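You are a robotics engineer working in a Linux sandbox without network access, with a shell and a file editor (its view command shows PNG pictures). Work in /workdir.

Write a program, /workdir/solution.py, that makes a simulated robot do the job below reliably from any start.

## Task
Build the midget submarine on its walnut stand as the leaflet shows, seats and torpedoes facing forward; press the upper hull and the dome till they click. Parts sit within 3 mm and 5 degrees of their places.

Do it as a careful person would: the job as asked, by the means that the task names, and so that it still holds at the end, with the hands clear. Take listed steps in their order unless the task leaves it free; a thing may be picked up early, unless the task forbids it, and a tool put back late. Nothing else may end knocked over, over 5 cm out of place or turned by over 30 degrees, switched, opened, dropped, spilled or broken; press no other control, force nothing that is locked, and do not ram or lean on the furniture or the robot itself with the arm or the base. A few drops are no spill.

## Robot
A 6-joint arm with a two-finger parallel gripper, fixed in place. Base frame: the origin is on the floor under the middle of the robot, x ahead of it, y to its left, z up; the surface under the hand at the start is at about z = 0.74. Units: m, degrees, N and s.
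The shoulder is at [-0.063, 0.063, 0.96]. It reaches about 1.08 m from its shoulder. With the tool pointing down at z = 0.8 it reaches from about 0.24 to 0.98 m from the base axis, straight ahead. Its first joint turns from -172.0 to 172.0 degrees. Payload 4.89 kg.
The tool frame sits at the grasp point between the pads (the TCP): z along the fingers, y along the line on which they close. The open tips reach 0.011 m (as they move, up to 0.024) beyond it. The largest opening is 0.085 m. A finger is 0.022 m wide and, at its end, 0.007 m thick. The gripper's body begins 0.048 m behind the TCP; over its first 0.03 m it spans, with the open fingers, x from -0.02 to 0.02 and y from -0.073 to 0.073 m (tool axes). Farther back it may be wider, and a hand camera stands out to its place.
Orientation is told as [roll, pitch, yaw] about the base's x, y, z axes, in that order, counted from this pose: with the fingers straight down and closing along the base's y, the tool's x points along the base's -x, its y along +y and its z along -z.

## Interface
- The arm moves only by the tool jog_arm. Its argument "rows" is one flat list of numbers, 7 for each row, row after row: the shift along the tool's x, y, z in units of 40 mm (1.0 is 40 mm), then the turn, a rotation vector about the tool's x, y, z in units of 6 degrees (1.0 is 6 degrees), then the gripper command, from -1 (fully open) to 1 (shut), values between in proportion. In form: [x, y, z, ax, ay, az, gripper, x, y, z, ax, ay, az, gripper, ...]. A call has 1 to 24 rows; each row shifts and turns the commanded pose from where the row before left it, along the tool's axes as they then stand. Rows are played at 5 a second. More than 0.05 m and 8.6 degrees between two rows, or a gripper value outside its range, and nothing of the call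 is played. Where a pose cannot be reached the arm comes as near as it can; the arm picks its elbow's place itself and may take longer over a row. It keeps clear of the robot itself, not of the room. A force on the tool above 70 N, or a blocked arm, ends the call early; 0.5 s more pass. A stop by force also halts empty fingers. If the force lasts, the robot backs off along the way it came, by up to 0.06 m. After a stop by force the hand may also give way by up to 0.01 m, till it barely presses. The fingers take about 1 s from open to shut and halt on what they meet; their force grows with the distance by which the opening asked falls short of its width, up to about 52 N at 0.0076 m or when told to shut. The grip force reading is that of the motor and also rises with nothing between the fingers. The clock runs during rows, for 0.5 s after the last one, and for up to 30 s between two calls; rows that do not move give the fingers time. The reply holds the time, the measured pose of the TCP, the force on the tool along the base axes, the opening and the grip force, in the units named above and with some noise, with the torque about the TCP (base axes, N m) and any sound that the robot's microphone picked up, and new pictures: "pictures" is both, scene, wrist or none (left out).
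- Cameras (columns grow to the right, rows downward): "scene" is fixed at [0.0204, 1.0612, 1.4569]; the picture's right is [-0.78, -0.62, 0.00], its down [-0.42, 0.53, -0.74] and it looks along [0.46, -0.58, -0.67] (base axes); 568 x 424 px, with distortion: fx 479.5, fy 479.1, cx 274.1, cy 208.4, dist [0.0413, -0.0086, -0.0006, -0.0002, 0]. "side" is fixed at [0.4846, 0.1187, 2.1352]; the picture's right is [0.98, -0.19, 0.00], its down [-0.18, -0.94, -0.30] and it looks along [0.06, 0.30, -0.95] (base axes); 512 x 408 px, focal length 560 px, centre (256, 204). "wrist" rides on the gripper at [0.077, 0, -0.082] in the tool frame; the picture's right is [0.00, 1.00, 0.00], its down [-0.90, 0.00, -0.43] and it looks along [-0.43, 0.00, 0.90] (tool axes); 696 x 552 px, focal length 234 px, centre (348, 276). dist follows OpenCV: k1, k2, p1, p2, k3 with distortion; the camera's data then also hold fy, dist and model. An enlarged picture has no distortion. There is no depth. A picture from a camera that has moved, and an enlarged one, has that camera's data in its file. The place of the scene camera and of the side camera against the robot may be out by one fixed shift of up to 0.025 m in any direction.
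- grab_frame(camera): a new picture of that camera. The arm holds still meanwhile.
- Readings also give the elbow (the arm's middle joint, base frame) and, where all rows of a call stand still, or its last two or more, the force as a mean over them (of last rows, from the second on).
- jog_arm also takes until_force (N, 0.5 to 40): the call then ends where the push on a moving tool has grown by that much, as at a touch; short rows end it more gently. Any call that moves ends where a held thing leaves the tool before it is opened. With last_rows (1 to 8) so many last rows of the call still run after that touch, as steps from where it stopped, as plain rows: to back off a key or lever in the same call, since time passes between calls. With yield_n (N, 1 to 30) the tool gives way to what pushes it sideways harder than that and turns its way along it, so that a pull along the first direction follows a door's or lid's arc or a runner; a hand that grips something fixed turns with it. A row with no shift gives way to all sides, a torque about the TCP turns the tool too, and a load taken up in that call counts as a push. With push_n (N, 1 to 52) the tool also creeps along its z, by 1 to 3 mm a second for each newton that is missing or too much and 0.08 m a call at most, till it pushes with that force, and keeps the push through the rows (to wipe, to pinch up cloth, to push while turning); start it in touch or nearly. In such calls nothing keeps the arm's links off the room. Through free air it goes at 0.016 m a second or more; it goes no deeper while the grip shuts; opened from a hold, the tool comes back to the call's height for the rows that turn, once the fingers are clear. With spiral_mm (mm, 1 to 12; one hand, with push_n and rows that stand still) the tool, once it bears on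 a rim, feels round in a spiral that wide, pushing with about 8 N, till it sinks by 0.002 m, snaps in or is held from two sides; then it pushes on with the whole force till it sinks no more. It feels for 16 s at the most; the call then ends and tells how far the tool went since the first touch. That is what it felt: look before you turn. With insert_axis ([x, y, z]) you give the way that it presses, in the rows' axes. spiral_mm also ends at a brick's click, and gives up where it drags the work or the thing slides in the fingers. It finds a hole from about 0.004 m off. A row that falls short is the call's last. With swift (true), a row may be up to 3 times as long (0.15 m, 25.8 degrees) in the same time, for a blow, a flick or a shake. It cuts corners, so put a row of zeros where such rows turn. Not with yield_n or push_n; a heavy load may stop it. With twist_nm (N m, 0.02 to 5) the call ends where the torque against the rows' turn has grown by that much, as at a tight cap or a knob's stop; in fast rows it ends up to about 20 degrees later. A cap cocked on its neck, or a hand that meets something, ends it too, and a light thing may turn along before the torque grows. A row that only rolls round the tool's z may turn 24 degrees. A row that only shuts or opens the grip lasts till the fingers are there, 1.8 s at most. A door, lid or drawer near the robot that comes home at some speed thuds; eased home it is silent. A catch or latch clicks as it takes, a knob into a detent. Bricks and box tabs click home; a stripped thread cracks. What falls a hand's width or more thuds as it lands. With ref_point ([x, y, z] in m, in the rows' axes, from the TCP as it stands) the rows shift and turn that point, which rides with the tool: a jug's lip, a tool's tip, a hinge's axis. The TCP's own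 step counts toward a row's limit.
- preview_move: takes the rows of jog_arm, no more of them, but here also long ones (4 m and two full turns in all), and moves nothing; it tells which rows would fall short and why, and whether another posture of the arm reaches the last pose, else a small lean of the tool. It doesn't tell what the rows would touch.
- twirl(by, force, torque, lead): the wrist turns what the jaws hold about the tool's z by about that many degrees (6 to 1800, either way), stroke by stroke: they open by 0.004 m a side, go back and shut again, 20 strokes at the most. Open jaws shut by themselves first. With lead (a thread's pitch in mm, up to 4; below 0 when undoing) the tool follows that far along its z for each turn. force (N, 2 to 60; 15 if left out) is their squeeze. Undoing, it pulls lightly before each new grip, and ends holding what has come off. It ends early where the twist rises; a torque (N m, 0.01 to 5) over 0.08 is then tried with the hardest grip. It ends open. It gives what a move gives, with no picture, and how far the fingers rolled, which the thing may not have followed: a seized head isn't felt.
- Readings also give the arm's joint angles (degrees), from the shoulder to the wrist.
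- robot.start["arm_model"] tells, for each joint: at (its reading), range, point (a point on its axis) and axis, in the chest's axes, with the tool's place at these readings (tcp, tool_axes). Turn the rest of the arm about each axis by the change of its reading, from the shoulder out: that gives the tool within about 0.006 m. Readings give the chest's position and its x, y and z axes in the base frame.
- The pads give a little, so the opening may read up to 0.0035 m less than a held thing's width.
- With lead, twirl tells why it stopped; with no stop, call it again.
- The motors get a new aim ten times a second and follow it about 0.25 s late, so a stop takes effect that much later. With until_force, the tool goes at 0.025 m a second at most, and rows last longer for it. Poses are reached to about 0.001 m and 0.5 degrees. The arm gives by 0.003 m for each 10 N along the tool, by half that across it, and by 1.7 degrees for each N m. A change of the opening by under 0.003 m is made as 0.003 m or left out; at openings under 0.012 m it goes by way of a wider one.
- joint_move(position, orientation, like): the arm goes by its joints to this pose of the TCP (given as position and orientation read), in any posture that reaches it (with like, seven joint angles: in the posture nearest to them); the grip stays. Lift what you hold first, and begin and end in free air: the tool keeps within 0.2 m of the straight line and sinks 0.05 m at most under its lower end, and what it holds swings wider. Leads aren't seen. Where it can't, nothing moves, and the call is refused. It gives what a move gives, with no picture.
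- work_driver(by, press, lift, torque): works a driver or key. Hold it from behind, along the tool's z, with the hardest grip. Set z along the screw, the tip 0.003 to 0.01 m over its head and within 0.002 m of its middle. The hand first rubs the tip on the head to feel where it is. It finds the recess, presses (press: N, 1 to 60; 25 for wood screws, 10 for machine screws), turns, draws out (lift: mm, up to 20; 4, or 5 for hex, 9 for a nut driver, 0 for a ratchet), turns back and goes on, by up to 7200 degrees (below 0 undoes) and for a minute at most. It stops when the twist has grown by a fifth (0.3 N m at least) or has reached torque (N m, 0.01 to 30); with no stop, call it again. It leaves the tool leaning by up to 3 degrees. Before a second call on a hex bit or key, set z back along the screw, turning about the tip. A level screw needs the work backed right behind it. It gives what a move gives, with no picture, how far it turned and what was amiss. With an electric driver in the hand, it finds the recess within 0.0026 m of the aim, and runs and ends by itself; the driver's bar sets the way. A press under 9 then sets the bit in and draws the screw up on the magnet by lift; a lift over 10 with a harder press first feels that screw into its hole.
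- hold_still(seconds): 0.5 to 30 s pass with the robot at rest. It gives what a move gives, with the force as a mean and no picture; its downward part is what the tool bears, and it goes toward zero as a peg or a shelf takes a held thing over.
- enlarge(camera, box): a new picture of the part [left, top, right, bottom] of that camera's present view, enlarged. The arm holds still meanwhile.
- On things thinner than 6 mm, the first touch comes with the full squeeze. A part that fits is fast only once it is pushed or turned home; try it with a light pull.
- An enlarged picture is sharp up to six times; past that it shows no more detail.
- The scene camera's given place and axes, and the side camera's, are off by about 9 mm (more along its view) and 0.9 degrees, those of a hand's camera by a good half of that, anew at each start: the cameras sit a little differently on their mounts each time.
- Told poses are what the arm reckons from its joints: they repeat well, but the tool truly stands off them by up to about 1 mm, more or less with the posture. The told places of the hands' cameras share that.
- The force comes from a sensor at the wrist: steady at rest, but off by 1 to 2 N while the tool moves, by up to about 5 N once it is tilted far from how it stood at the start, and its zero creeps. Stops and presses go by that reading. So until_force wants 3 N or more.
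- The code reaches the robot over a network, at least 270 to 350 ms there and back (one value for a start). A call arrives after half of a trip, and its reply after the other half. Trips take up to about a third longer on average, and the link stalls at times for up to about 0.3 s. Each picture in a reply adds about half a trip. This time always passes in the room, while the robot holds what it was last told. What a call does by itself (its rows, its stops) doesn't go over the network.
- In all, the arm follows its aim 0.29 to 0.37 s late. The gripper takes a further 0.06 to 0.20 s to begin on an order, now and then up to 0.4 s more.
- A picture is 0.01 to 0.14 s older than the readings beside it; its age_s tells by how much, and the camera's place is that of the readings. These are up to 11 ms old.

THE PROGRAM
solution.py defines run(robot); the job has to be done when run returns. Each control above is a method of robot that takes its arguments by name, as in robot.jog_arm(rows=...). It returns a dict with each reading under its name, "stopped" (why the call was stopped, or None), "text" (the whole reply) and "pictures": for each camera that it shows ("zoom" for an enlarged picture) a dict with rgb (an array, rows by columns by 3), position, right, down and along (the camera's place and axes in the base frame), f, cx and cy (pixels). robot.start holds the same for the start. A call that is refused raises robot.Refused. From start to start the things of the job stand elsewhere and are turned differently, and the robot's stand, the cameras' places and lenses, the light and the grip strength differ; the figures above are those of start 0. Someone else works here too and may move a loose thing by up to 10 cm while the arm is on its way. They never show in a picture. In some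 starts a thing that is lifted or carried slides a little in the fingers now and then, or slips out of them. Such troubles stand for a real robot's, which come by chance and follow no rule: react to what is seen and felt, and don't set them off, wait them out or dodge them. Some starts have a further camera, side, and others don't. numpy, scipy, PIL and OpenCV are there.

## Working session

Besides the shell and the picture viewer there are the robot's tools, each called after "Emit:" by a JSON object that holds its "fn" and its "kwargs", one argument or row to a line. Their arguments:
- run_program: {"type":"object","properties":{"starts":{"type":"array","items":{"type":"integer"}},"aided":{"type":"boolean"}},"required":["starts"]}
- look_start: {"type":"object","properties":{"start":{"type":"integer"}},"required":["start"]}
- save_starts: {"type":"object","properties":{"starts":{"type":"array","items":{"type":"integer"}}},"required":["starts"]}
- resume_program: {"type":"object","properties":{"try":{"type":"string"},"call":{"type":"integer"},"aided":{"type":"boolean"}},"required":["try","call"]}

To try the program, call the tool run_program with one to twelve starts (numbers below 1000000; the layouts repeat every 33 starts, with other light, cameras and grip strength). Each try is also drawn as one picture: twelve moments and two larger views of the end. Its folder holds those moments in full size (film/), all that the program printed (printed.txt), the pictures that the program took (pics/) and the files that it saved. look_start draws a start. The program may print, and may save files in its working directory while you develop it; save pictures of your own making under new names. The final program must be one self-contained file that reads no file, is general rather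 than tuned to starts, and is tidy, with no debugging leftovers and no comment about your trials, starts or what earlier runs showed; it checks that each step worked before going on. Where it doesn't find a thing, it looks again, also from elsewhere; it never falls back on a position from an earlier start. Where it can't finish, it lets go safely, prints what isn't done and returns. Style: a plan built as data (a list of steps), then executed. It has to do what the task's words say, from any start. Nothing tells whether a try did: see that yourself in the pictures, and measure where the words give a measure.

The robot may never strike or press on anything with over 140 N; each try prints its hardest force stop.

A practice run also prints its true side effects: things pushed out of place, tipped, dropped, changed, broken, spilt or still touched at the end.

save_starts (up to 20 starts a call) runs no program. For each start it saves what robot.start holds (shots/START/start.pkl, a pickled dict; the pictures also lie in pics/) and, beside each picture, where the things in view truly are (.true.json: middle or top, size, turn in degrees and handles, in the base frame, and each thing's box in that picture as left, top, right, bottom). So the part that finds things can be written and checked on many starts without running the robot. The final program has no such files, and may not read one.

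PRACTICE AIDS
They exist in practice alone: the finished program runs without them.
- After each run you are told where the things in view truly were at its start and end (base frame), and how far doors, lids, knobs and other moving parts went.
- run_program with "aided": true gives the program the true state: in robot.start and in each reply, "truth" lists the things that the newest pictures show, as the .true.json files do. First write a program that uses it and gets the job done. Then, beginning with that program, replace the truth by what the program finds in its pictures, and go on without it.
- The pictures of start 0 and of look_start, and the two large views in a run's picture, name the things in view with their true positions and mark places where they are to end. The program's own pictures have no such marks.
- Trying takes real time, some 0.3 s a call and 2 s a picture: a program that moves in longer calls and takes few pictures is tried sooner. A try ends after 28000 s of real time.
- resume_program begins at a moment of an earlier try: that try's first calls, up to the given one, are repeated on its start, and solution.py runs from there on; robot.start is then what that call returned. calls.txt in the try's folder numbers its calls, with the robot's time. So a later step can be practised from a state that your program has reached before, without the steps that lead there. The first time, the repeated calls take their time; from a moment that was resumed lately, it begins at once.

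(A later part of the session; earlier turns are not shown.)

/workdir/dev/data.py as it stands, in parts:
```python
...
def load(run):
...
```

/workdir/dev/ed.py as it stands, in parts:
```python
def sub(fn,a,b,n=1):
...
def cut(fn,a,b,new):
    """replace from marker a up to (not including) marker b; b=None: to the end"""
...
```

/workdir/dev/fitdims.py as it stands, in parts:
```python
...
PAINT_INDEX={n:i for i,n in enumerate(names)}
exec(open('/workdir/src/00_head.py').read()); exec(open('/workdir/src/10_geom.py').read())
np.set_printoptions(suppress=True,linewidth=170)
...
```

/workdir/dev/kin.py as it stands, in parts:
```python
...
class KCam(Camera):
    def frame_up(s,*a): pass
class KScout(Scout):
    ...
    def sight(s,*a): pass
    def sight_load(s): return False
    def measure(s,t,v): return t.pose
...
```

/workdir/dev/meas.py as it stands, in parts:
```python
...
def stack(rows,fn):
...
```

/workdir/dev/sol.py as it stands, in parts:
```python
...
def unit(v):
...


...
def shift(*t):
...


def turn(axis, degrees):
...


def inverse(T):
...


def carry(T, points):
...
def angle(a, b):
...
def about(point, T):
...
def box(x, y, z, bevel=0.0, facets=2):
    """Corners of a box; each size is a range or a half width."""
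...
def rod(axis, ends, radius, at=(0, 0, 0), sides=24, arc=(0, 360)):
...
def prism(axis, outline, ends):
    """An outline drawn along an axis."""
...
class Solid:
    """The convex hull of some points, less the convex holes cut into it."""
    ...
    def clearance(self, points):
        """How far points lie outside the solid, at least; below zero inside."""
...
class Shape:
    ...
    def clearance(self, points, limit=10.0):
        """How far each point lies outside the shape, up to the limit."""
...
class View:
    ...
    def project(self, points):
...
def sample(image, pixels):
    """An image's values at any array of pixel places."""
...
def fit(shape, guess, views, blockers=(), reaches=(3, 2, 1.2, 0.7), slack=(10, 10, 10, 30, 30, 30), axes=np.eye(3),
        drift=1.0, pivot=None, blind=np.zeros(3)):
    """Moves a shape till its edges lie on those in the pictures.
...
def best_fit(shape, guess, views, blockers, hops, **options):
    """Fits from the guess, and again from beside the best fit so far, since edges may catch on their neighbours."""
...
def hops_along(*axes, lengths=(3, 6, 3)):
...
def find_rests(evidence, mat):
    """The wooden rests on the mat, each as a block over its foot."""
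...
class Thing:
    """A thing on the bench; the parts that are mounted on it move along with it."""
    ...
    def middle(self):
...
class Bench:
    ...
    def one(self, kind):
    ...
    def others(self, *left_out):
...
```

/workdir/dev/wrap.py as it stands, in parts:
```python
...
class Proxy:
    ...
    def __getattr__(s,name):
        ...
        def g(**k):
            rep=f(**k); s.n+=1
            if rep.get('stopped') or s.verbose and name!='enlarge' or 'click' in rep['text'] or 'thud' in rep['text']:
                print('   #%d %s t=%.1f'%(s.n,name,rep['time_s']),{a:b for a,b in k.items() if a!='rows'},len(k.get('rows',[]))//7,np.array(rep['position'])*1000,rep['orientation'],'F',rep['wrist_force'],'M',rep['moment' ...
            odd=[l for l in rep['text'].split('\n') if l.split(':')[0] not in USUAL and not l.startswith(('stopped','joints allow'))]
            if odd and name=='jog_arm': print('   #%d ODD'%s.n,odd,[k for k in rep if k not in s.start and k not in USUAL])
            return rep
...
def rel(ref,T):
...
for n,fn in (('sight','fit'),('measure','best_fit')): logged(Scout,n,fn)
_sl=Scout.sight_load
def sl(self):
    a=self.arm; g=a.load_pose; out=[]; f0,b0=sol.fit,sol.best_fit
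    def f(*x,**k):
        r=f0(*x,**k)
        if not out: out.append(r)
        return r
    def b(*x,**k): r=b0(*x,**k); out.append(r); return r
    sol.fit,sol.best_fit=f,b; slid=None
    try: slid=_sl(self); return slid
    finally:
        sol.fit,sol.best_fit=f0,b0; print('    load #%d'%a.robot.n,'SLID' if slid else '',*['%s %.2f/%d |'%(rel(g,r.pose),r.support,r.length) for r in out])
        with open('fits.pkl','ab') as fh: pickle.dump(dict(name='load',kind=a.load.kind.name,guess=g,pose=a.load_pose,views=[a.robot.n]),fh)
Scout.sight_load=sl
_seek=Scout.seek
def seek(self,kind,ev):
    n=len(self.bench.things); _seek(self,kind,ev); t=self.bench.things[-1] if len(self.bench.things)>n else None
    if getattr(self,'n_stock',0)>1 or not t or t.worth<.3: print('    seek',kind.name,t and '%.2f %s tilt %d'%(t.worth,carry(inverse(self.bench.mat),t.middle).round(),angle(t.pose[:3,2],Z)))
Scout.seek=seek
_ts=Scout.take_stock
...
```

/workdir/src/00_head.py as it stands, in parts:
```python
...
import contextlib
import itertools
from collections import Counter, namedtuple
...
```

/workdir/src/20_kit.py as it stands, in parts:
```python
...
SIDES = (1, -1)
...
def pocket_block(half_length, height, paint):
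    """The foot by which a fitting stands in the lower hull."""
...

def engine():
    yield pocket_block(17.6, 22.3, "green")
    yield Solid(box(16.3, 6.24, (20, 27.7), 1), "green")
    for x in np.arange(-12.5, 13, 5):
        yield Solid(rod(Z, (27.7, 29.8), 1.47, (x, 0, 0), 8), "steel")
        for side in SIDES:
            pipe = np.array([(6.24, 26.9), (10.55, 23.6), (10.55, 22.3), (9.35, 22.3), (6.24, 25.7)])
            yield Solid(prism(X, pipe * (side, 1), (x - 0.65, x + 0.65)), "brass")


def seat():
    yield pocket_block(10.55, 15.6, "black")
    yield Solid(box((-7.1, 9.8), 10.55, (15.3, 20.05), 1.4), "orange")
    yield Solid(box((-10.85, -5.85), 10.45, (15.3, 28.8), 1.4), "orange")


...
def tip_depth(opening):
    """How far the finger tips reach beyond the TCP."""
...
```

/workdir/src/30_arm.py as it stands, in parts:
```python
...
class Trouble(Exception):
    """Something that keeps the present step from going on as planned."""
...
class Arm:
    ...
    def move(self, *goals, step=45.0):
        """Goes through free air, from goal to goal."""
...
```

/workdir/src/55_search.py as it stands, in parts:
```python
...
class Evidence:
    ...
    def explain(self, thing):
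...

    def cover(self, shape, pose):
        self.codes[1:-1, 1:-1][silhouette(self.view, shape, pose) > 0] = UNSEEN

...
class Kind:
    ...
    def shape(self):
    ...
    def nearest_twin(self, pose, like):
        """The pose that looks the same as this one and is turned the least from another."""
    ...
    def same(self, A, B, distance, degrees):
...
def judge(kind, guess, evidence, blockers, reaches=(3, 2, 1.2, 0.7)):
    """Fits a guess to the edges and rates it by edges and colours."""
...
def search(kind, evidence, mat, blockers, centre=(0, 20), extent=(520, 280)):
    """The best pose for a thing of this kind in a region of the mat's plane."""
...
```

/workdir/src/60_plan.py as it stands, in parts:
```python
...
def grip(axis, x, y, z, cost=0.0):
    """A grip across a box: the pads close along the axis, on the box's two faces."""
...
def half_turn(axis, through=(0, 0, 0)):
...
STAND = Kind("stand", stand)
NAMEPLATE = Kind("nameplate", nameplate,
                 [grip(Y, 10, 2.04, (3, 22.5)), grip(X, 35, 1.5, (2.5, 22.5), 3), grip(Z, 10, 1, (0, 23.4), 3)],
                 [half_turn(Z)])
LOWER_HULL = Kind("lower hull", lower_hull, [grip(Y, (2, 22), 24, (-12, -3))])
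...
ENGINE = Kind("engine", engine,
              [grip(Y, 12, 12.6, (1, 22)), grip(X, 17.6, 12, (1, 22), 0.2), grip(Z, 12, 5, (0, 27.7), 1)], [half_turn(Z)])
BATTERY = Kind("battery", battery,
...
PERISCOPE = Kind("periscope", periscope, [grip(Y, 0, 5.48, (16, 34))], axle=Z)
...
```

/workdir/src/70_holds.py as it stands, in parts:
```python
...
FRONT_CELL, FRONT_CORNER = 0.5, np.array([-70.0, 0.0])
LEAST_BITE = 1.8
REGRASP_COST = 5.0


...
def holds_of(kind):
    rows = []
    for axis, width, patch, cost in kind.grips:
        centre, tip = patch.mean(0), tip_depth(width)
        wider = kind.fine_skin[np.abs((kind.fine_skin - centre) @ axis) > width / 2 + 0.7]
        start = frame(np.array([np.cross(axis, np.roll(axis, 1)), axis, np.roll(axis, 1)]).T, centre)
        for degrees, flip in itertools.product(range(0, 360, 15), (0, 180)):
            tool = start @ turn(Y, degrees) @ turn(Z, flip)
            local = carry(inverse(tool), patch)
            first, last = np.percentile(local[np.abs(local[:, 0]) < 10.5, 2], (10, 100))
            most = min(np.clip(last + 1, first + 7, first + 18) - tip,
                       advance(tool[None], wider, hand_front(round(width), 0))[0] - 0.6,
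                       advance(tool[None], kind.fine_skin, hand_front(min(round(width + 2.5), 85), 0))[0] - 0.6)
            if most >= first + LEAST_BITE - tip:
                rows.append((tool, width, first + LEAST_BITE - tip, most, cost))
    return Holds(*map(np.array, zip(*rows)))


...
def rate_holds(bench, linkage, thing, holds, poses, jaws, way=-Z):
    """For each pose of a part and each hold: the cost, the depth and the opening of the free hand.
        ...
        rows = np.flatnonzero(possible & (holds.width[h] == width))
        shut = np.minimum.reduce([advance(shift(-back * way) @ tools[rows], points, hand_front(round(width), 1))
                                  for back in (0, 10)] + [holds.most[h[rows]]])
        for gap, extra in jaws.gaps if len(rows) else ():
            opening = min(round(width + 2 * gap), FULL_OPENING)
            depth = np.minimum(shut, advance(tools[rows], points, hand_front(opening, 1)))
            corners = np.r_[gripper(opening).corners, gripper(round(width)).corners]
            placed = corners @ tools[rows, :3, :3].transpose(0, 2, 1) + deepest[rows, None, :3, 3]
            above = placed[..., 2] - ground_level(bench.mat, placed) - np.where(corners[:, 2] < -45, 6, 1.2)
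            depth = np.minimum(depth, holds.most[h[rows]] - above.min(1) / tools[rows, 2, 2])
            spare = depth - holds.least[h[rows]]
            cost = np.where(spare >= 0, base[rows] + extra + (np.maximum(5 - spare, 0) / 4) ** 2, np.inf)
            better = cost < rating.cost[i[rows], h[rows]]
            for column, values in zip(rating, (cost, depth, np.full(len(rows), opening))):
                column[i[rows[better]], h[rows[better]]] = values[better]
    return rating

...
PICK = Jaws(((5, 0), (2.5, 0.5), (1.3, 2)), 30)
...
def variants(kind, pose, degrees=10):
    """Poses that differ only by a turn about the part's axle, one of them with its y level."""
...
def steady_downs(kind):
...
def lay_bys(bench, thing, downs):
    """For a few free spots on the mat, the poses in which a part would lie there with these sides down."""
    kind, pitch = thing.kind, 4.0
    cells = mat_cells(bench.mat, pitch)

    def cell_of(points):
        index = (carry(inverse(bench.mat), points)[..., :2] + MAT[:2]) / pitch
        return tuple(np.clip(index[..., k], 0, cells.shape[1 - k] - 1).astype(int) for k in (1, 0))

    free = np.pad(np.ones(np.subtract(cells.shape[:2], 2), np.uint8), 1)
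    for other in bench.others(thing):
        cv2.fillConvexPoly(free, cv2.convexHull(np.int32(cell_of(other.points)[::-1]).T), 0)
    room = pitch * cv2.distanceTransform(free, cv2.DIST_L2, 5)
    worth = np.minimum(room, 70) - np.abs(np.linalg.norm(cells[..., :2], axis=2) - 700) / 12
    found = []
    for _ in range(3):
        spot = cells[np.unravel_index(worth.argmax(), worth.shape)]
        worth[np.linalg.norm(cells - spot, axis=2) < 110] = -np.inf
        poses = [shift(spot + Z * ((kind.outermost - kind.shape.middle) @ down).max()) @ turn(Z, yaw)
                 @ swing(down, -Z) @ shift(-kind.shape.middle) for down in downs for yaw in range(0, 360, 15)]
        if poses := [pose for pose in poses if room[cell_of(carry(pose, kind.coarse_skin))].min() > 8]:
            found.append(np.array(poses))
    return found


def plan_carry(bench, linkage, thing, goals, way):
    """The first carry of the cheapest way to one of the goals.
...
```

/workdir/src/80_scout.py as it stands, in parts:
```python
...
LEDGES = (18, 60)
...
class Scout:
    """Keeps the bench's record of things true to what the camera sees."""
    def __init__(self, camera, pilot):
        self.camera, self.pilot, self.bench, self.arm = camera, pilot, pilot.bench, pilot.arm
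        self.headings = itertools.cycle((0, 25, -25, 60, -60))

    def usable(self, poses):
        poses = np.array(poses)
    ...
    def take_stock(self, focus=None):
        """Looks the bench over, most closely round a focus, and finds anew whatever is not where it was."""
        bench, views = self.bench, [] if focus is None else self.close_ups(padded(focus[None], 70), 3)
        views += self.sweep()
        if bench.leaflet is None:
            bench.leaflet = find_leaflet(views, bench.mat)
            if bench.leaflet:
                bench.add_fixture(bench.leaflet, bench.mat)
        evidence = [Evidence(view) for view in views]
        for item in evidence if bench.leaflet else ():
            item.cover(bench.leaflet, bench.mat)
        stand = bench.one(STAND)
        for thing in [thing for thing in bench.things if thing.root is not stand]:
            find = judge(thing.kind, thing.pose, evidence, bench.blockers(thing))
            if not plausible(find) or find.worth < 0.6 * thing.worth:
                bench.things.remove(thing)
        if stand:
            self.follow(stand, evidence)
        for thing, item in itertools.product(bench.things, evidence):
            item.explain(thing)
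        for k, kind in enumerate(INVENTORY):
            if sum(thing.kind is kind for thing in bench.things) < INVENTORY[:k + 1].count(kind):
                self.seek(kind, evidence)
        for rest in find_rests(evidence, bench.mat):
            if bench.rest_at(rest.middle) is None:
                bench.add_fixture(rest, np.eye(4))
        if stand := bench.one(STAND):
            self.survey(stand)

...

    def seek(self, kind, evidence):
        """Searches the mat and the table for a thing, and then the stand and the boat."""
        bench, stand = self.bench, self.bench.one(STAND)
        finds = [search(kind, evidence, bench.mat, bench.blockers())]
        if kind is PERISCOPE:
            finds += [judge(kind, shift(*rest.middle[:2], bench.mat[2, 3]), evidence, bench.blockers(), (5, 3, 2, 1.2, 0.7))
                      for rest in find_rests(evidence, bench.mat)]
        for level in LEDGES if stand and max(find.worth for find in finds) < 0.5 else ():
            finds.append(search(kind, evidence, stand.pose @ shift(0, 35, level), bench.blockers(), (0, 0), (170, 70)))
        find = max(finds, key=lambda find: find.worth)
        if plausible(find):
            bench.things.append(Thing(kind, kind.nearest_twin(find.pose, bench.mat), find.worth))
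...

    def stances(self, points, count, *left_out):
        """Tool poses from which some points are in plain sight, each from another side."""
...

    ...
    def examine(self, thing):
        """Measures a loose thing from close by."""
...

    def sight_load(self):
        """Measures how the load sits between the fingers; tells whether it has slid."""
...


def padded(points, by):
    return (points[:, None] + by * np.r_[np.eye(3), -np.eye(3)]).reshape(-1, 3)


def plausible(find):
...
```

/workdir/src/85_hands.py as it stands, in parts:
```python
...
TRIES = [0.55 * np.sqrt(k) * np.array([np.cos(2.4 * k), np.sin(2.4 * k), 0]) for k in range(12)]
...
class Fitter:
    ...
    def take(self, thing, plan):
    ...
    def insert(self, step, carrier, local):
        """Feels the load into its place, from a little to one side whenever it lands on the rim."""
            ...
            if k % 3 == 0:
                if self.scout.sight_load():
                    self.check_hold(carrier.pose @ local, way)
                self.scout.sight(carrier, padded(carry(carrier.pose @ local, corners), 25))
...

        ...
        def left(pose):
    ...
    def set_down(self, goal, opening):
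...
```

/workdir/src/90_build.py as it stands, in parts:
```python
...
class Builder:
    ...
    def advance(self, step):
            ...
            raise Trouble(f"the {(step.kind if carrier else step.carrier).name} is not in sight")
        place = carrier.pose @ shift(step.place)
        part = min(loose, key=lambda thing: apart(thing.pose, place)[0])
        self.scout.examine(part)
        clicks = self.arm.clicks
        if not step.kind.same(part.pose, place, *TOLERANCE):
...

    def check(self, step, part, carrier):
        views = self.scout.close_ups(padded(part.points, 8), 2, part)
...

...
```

```bash
cd /workdir; python - <<'E'
import sys; sys.path.insert(0,'dev')
from ed import *
cut('src/20_kit.py','def engine','def seat','''def engine():
    yield pocket_block(17.6, 22, "green")
    yield Solid(box(16.23, 6.18, (20, 27.35), 1), "green")
    for x in np.arange(-12.5, 13, 5):
        yield Solid(rod(Z, (27.35, 29.4), 1.52, (x, 0, 0), 8), "steel")
        for side in SIDES:
            pipe = np.array([(6.18, 26.45), (6.18, 25.05), (11.17, 25.7), (11.17, 24.3)])
            yield Solid(prism(X, pipe * (side, 1), (x - 0.5, x + 0.5)), "brass")
            yield Solid(box((x - 0.5, x + 0.5), (10.2 * side, 11.17 * side), (22, 24.3)), "brass")


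''')
sub('src/60_plan.py','grip(Z, 12, 5, (0, 27.7), 1)','grip(Z, 12, 5, (0, 27.4), 1)')
cut('src/80_scout.py','    def sight_load','def padded','''    def sight_load(self, doubt=0.0):
        """Measures how the load sits between the fingers; tells whether it has slid.

        From one picture, a slide downwards looks much like a shift across. So the load is taken to sit
        as it was gripped, or else to have sunk, or else to have turned too, unless the edges say otherwise.
        """
        arm, kind, guess, closing = self.arm, self.arm.load.kind, self.arm.load_pose, self.arm.pose[:3, 1]
        view = self.camera.frame_up(padded(carry(guess, kind.outermost), 12))
        view.screens.pop()
        down = unit(closing * closing[2] - Z)
        pivot = carry(arm.hold, (0, 0, tip_depth(arm.opening) - 5))
        fitting = dict(shape=kind.shape, guess=guess, views=[view], blockers=(), pivot=pivot, blind=closing)
        sliding = dict(fitting, drift=0.3, axes=np.array([np.cross(closing, down), closing, down]).T)
        turns = [about(carry(guess, pivot), turn(closing, degrees)) for degrees in (5, -5, 12, -12)]
        fits = (fit(**fitting, reaches=(2.5, 1.5, 1, 0.6), slack=(0.5, 0.5, 0.1, 0.1, 0.5, 0.1), axes=arm.pose[:3, :3]),
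                best_fit(**sliding, hops=hops_along(down), slack=(0.03, 0.3, 8, 0.3, 0.5, 0.3)),
                best_fit(**sliding, hops=(hops_along(down) + turns) * 2, slack=(0.03, 0.3, 8, 0.3, 10, 0.3)))
        strayed = np.linalg.norm(carry(fits[0].pose, pivot) - carry(guess, pivot)) > 0.9
        choice = np.argmax([found.support - odds * (1 - doubt) for found, odds in zip(fits, (0.3 * strayed, 0.12, 0.24))])
        if fits[choice].support < 0.4 or not kind.same(fits[choice].pose, guess, 20, 30):
            raise Trouble(f"the {kind.name} has shifted in the fingers")
        arm.hold = inverse(fits[choice].pose) @ arm.pose
        return choice > 0


def lettering_up(pose, views):
    """The nameplate's pose, or that pose upside down if the lettering lies in its lower half."""
    def roughness(pose):
        x, z = np.meshgrid(np.arange(-29, 29, 0.5), np.arange(14.3, 17.5, 0.5))
        strips = [sample(view.shades, view.project(carry(pose, np.stack(
            [x, 0 * x + 2.04 * np.sign(carry(inverse(pose), view.eye)[1]), z], -1)))) for view in views]
        return np.percentile(np.abs(np.diff(strips, axis=2)).mean(-1), 70, axis=(1, 2)).sum()

    flipped = pose @ half_turn(X, NAMEPLATE.shape.middle)
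    return flipped if roughness(flipped) > roughness(pose) else pose


''')
sub('src/80_scout.py','''            bench.things.remove(thing)
            raise Trouble(f"the {thing.kind.name} is not where it was")
        thing.move(thing.kind.nearest_twin(find.pose, thing.pose))
''','''            bench.things.remove(thing)
            self.phantoms.append(thing)
            raise Trouble(f"the {thing.kind.name} is not where it was")
        pose = lettering_up(find.pose, views) if thing.kind is NAMEPLATE else find.pose
        thing.move(thing.kind.nearest_twin(pose, thing.pose))
''')
sub('src/80_scout.py','''        self.headings = itertools.cycle((0, 25, -25, 60, -60))
''','''        self.headings = itertools.cycle((0, 25, -25, 60, -60))
        self.phantoms = []
''')
sub('src/80_scout.py','''        for thing in [thing for thing in bench.things if thing.root is not stand]:
            find = judge(thing.kind, thing.pose, evidence, bench.blockers(thing))
            if not plausible(find) or find.worth < 0.6 * thing.worth:
                bench.things.remove(thing)
''','''        doubtful = []
        for thing in [thing for thing in bench.things if thing.root is not stand]:
            find = judge(thing.kind, thing.pose, evidence, bench.blockers(thing))
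            if not plausible(find) or find.worth < 0.6 * thing.worth:
                bench.things.remove(thing)
                doubtful.append(thing)
''')
sub('src/80_scout.py','self.seek(kind, evidence)','self.seek(kind, evidence, [thing.pose for thing in doubtful if thing.kind is kind], focus)')
cut('src/80_scout.py','    def seek','    def stances','''    def seek(self, kind, evidence, last_poses, focus):
        """Searches for a thing: where it was, on the mat and the table, and on the stand and the boat.

        Finds that did not bear a closer look are passed over, till nothing else is left.
        """
        bench, stand, blockers = self.bench, self.bench.one(STAND), self.bench.blockers()
        fresh = [item.without([thing for thing in self.phantoms if thing.kind is kind]) for item in evidence]
        finds = [search(kind, fresh, bench.mat, blockers)]
        if kind is PERISCOPE:
            last_poses = last_poses + [shift(*rest.middle[:2], bench.mat[2, 3]) for rest in find_rests(fresh, bench.mat)]
        finds += [judge(kind, pose, fresh, blockers, (5, 3, 2, 1.2, 0.7)) for pose in last_poses]
        if focus is not None and max(find.worth for find in finds) < 0.5:
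            finds.append(search(kind, fresh, bench.mat, blockers, carry(inverse(bench.mat), focus)[:2], (90, 90)))
        for level in LEDGES if stand and max(find.worth for find in finds) < 0.5 else ():
            finds.append(search(kind, fresh, stand.pose @ shift(0, 35, level), blockers, (0, 0), (170, 70)))
        find = max(finds, key=lambda find: find.worth)
        if not plausible(find):
            self.phantoms = [thing for thing in self.phantoms if thing.kind is not kind]
            return
        bench.things.append(Thing(kind, kind.nearest_twin(find.pose, bench.mat), find.worth))
        for item in evidence:
            item.explain(bench.things[-1])

''')
sub('src/55_search.py','''    def cover(self''','''    def without(self, things):
        other = copy.copy(self)
        other.codes = self.codes.copy()
        for thing in things:
            other.explain(thing)
        return other

    def cover(self''')
sub('src/00_head.py','import itertools','import copy\nimport itertools')
# corner grips
sub('src/70_holds.py','''        for degrees, flip in itertools.product(range(0, 360, 15), (0, 180)):
            tool = start @ turn(Y, degrees) @ turn(Z, flip)
''','''        for degrees, flip, aside in itertools.product(range(0, 360, 15), (0, 180), (0, -CORNER, CORNER)):
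            tool = start @ turn(Y, degrees) @ turn(Z, flip) @ shift(aside, 0, 0)
''')
sub('src/70_holds.py','most, cost))','most, cost + bool(aside) * corner_cost))')
sub('src/70_holds.py','''        wider = kind''','''        corner_cost = 0.3 if width > 30 or np.ptp(patch, axis=0).min() > 6 else 1.5
        wider = kind''')
sub('src/70_holds.py','''        corner_cost = 0.3 if width > 30 or np.ptp(patch, axis=0).min() > 6 else 1.5
''','''        corner_cost = 0.3 if kind.axle is None else 2.0
''')
sub('src/70_holds.py','LEAST_BITE = 1.8\n','LEAST_BITE = 1.8\nCORNER = 9.3  # how far off their middle the pads take a part that only their corners can get at\n')
sub('src/70_holds.py','np.where(corners[:, 2] < -45, 6, 1.2)','np.where(corners[:, 2] < -45, 6, 0.7)')
sub('src/70_holds.py','''    for other in bench.others(thing):
        cv2.fillConvexPoly(free, cv2.convexHull(np.int32(cell_of(other.points)[::-1]).T), 0)
''','''    taken = [other.points for other in bench.others(thing)]
    for points in taken + [carry(stand.pose, BERTH) for stand in bench.things if stand.kind is STAND]:
        cv2.fillConvexPoly(free, cv2.convexHull(np.int32(cell_of(points)[::-1]).T), 0)
''')
sub('src/70_holds.py','LEANS = ','BERTH = box((-200, 180), (-25, 105), 0)\nLEANS = ')
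sub('src/85_hands.py','self.scout.sight_load():\n                    self.check','self.scout.sight_load(k / len(TRIES)):\n                    self.check')
sub('src/90_build.py','''        place = carrier.pose @ shift(step.place)
        part = min''','''        place = carrier.pose @ shift(step.place)
        if step.kind is LOWER_HULL:
            self.make_room(Thing(LOWER_HULL, place))
        part = min''')
sub('src/90_build.py','''    def check(self''','''    def make_room(self, hull):
        """Carries the loose parts aside that would be hard to get at under the hull."""
        def cost(part):
            return rate_holds(bench, linkage, part, holds_of(part.kind), np.array(variants(part.kind, part.pose)), PICK).cost.min()

        bench, linkage = self.bench, self.arm.linkage
        for part in [thing for thing in bench.things if thing.kind.shape.radius < 60 and not thing.carrier]:
            if LOWER_HULL.shape.clearance(carry(inverse(hull.pose), part.points), 70).min() < 70:
                bench.things.append(hull)
                hampered = cost(part)
                bench.things.remove(hull)
                if hampered > cost(part) + 1.2:
                    self.scout.examine(part)
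                    spots = lay_bys(bench, part, [-part.pose[2, :3], *steady_downs(part.kind)])
                    plan = plan_carry(bench, linkage, part, np.concatenate(spots), -Z)
                    self.fitter.take(part, plan)
                    self.fitter.set_down(plan.goal, plan.release)

    def check(self''')
cut('dev/wrap.py','_sl=Scout.sight_load','Scout.seek=seek','''_sl=Scout.sight_load
def sl(self,*x):
    a=self.arm; g=a.load_pose; out=[]; f0,b0=sol.fit,sol.best_fit
    def f(*x,**k):
        r=f0(*x,**k)
        if not out: out.append(r)
        return r
    def b(*x,**k): r=b0(*x,**k); out.append(r); return r
    sol.fit,sol.best_fit=f,b; slid=None
    try: slid=_sl(self,*x); return slid
    finally:
        sol.fit,sol.best_fit=f0,b0; print('    %s #%d'%('SLID '+rel(g,a.load_pose) if slid else 'load',a.robot.n),*['%s %.2f/%d |'%(rel(g,r.pose),r.support,r.length) for r in out])
        with open('fits.pkl','ab') as fh: pickle.dump(dict(name='load',kind=a.load.kind.name,guess=g,pose=a.load_pose,views=[a.robot.n]),fh)
Scout.sight_load=sl
_seek=Scout.seek
def seek(self,kind,*ev):
    n=len(self.bench.things); _seek(self,kind,*ev); t=self.bench.things[-1] if len(self.bench.things)>n else None
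    if getattr(self,'n_stock',0)>1 or not t or t.worth<.3: print('    seek',kind.name,t and '%.2f %s tilt %d'%(t.worth,carry(inverse(self.bench.mat),t.middle).round(),angle(t.pose[:3,2],Z)))
''')
sub('dev/kin.py','def sight_load(s)','def sight_load(s,*a)')
sub('dev/wrap.py',"if odd and name=='jog_arm'","if odd and name=='jog_arm'")
E
./build.sh; cd dev; export OMP_NUM_THREADS=1; time (python kin.py 026_start0 026_start7 026_start23 & python kin.py 026_start13 026_start9 026_start1; wait)
```

```text
     !! unreachable rows let_go
tail fin: there is no clear way there
tail fin: there is no clear way there
tail fin: there is no clear way there
tail fin: there is no clear way there
026_start0 left 9 rows 483s cpu 33s battery*(14.3 30>59 w25/35) battery(4.9 45>45 w25/35) bulkhead(1.6 14>15 w39/49) bulkhead(3.1 29>30 w39/49) tail fin*(16.3 23>23 w12/23) tail fin(9.5 51>74 w12/23)
026_start7 left 0 rows 784s cpu 52s engine*(9.5 45>45 w35/45) battery*(13.6 44>45 w25/35) battery(4.7 45>45 w25/35)
026_start23 left 0 rows 721s cpu 42s battery(2.6 30>30 w25/35)
026_start13 left 0 rows 789s cpu 54s battery*(13.7 44>44 w25/35) battery(4.7 45>45 w25/35)
periscope: there is no way to hold it
periscope: there is no way to hold it
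periscope: there is no way to hold it
periscope: there is no way to hold it
periscope: there is no way to hold it
026_start9 left 5 rows 588s cpu 47s battery*(13.6 44>45 w25/35) battery(4.7 45>45 w25/35) seat(1.6 0>0 w21/31) bulkhead(1.9 14>15 w39/49)
026_start1 left 0 rows 735s cpu 39s motor(2.2 30>30 w21/31)
real	2m23.690s
user	4m26.085s
sys	0m5.241s
```

```bash
cd /workdir; ls src dev; wc -l src/*.py; cat solution.py
```

```text
dev:
__pycache__
cal.py
cal9.pkl
col.pkl
colours.py
d_stand.py
data.py
dims.py
ed.py
fitdims.py
kin.py
labels.pkl
lib.py
m1.py
m2.py
m3.py
m4.py
meas.py
p.sh
sol.py
t2.py
t3.py
t4.py
t5.py
t6.py
t_cal.py
t_cal2.py
t_cov.py
t_loc.py
t_loc2.py
t_plan.py
t_search.py
tools.py
tubes.py
v1.py
views9.pkl
wrap.py

src:
00_head.py
10_geom.py
20_kit.py
30_arm.py
40_camera.py
50_fit.py
55_search.py
58_ground.py
60_plan.py
65_world.py
70_holds.py
75_pilot.py
80_scout.py
85_hands.py
90_build.py
    17 src/00_head.py
   264 src/10_geom.py
   189 src/20_kit.py
   182 src/30_arm.py
   198 src/40_camera.py
   106 src/50_fit.py
   276 src/55_search.py
    69 src/58_ground.py
    77 src/60_plan.py
    78 src/65_world.py
   201 src/70_holds.py
    80 src/75_pilot.py
   244 src/80_scout.py
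   156 src/85_hands.py
   133 src/90_build.py
  2270 total
import sys; sys.path.insert(0,'/workdir/dev')
from wrap import *
RUN,CALL=None,94
def run(robot):
    tolog(); verbose(); sol.TRIES_PER_STEP=5; sol.SNAGS=(Trouble,)
    try:
        if not RUN: return sol.run(Proxy(robot))
        robot,arm,cam,bench,done=restore(robot,RUN,CALL); scout=Scout(cam,Pilot(arm,bench)); scout.n_stock=1
        b=Builder(scout); b.surveyed=True; b.done={k:bench.things[i] for k,i in (done or {}).items()}
        b.build(); b.retire(); print('left',[s.label for s in b.left()])
    except Exception: traceback.print_exc(file=sys.stdout)
```

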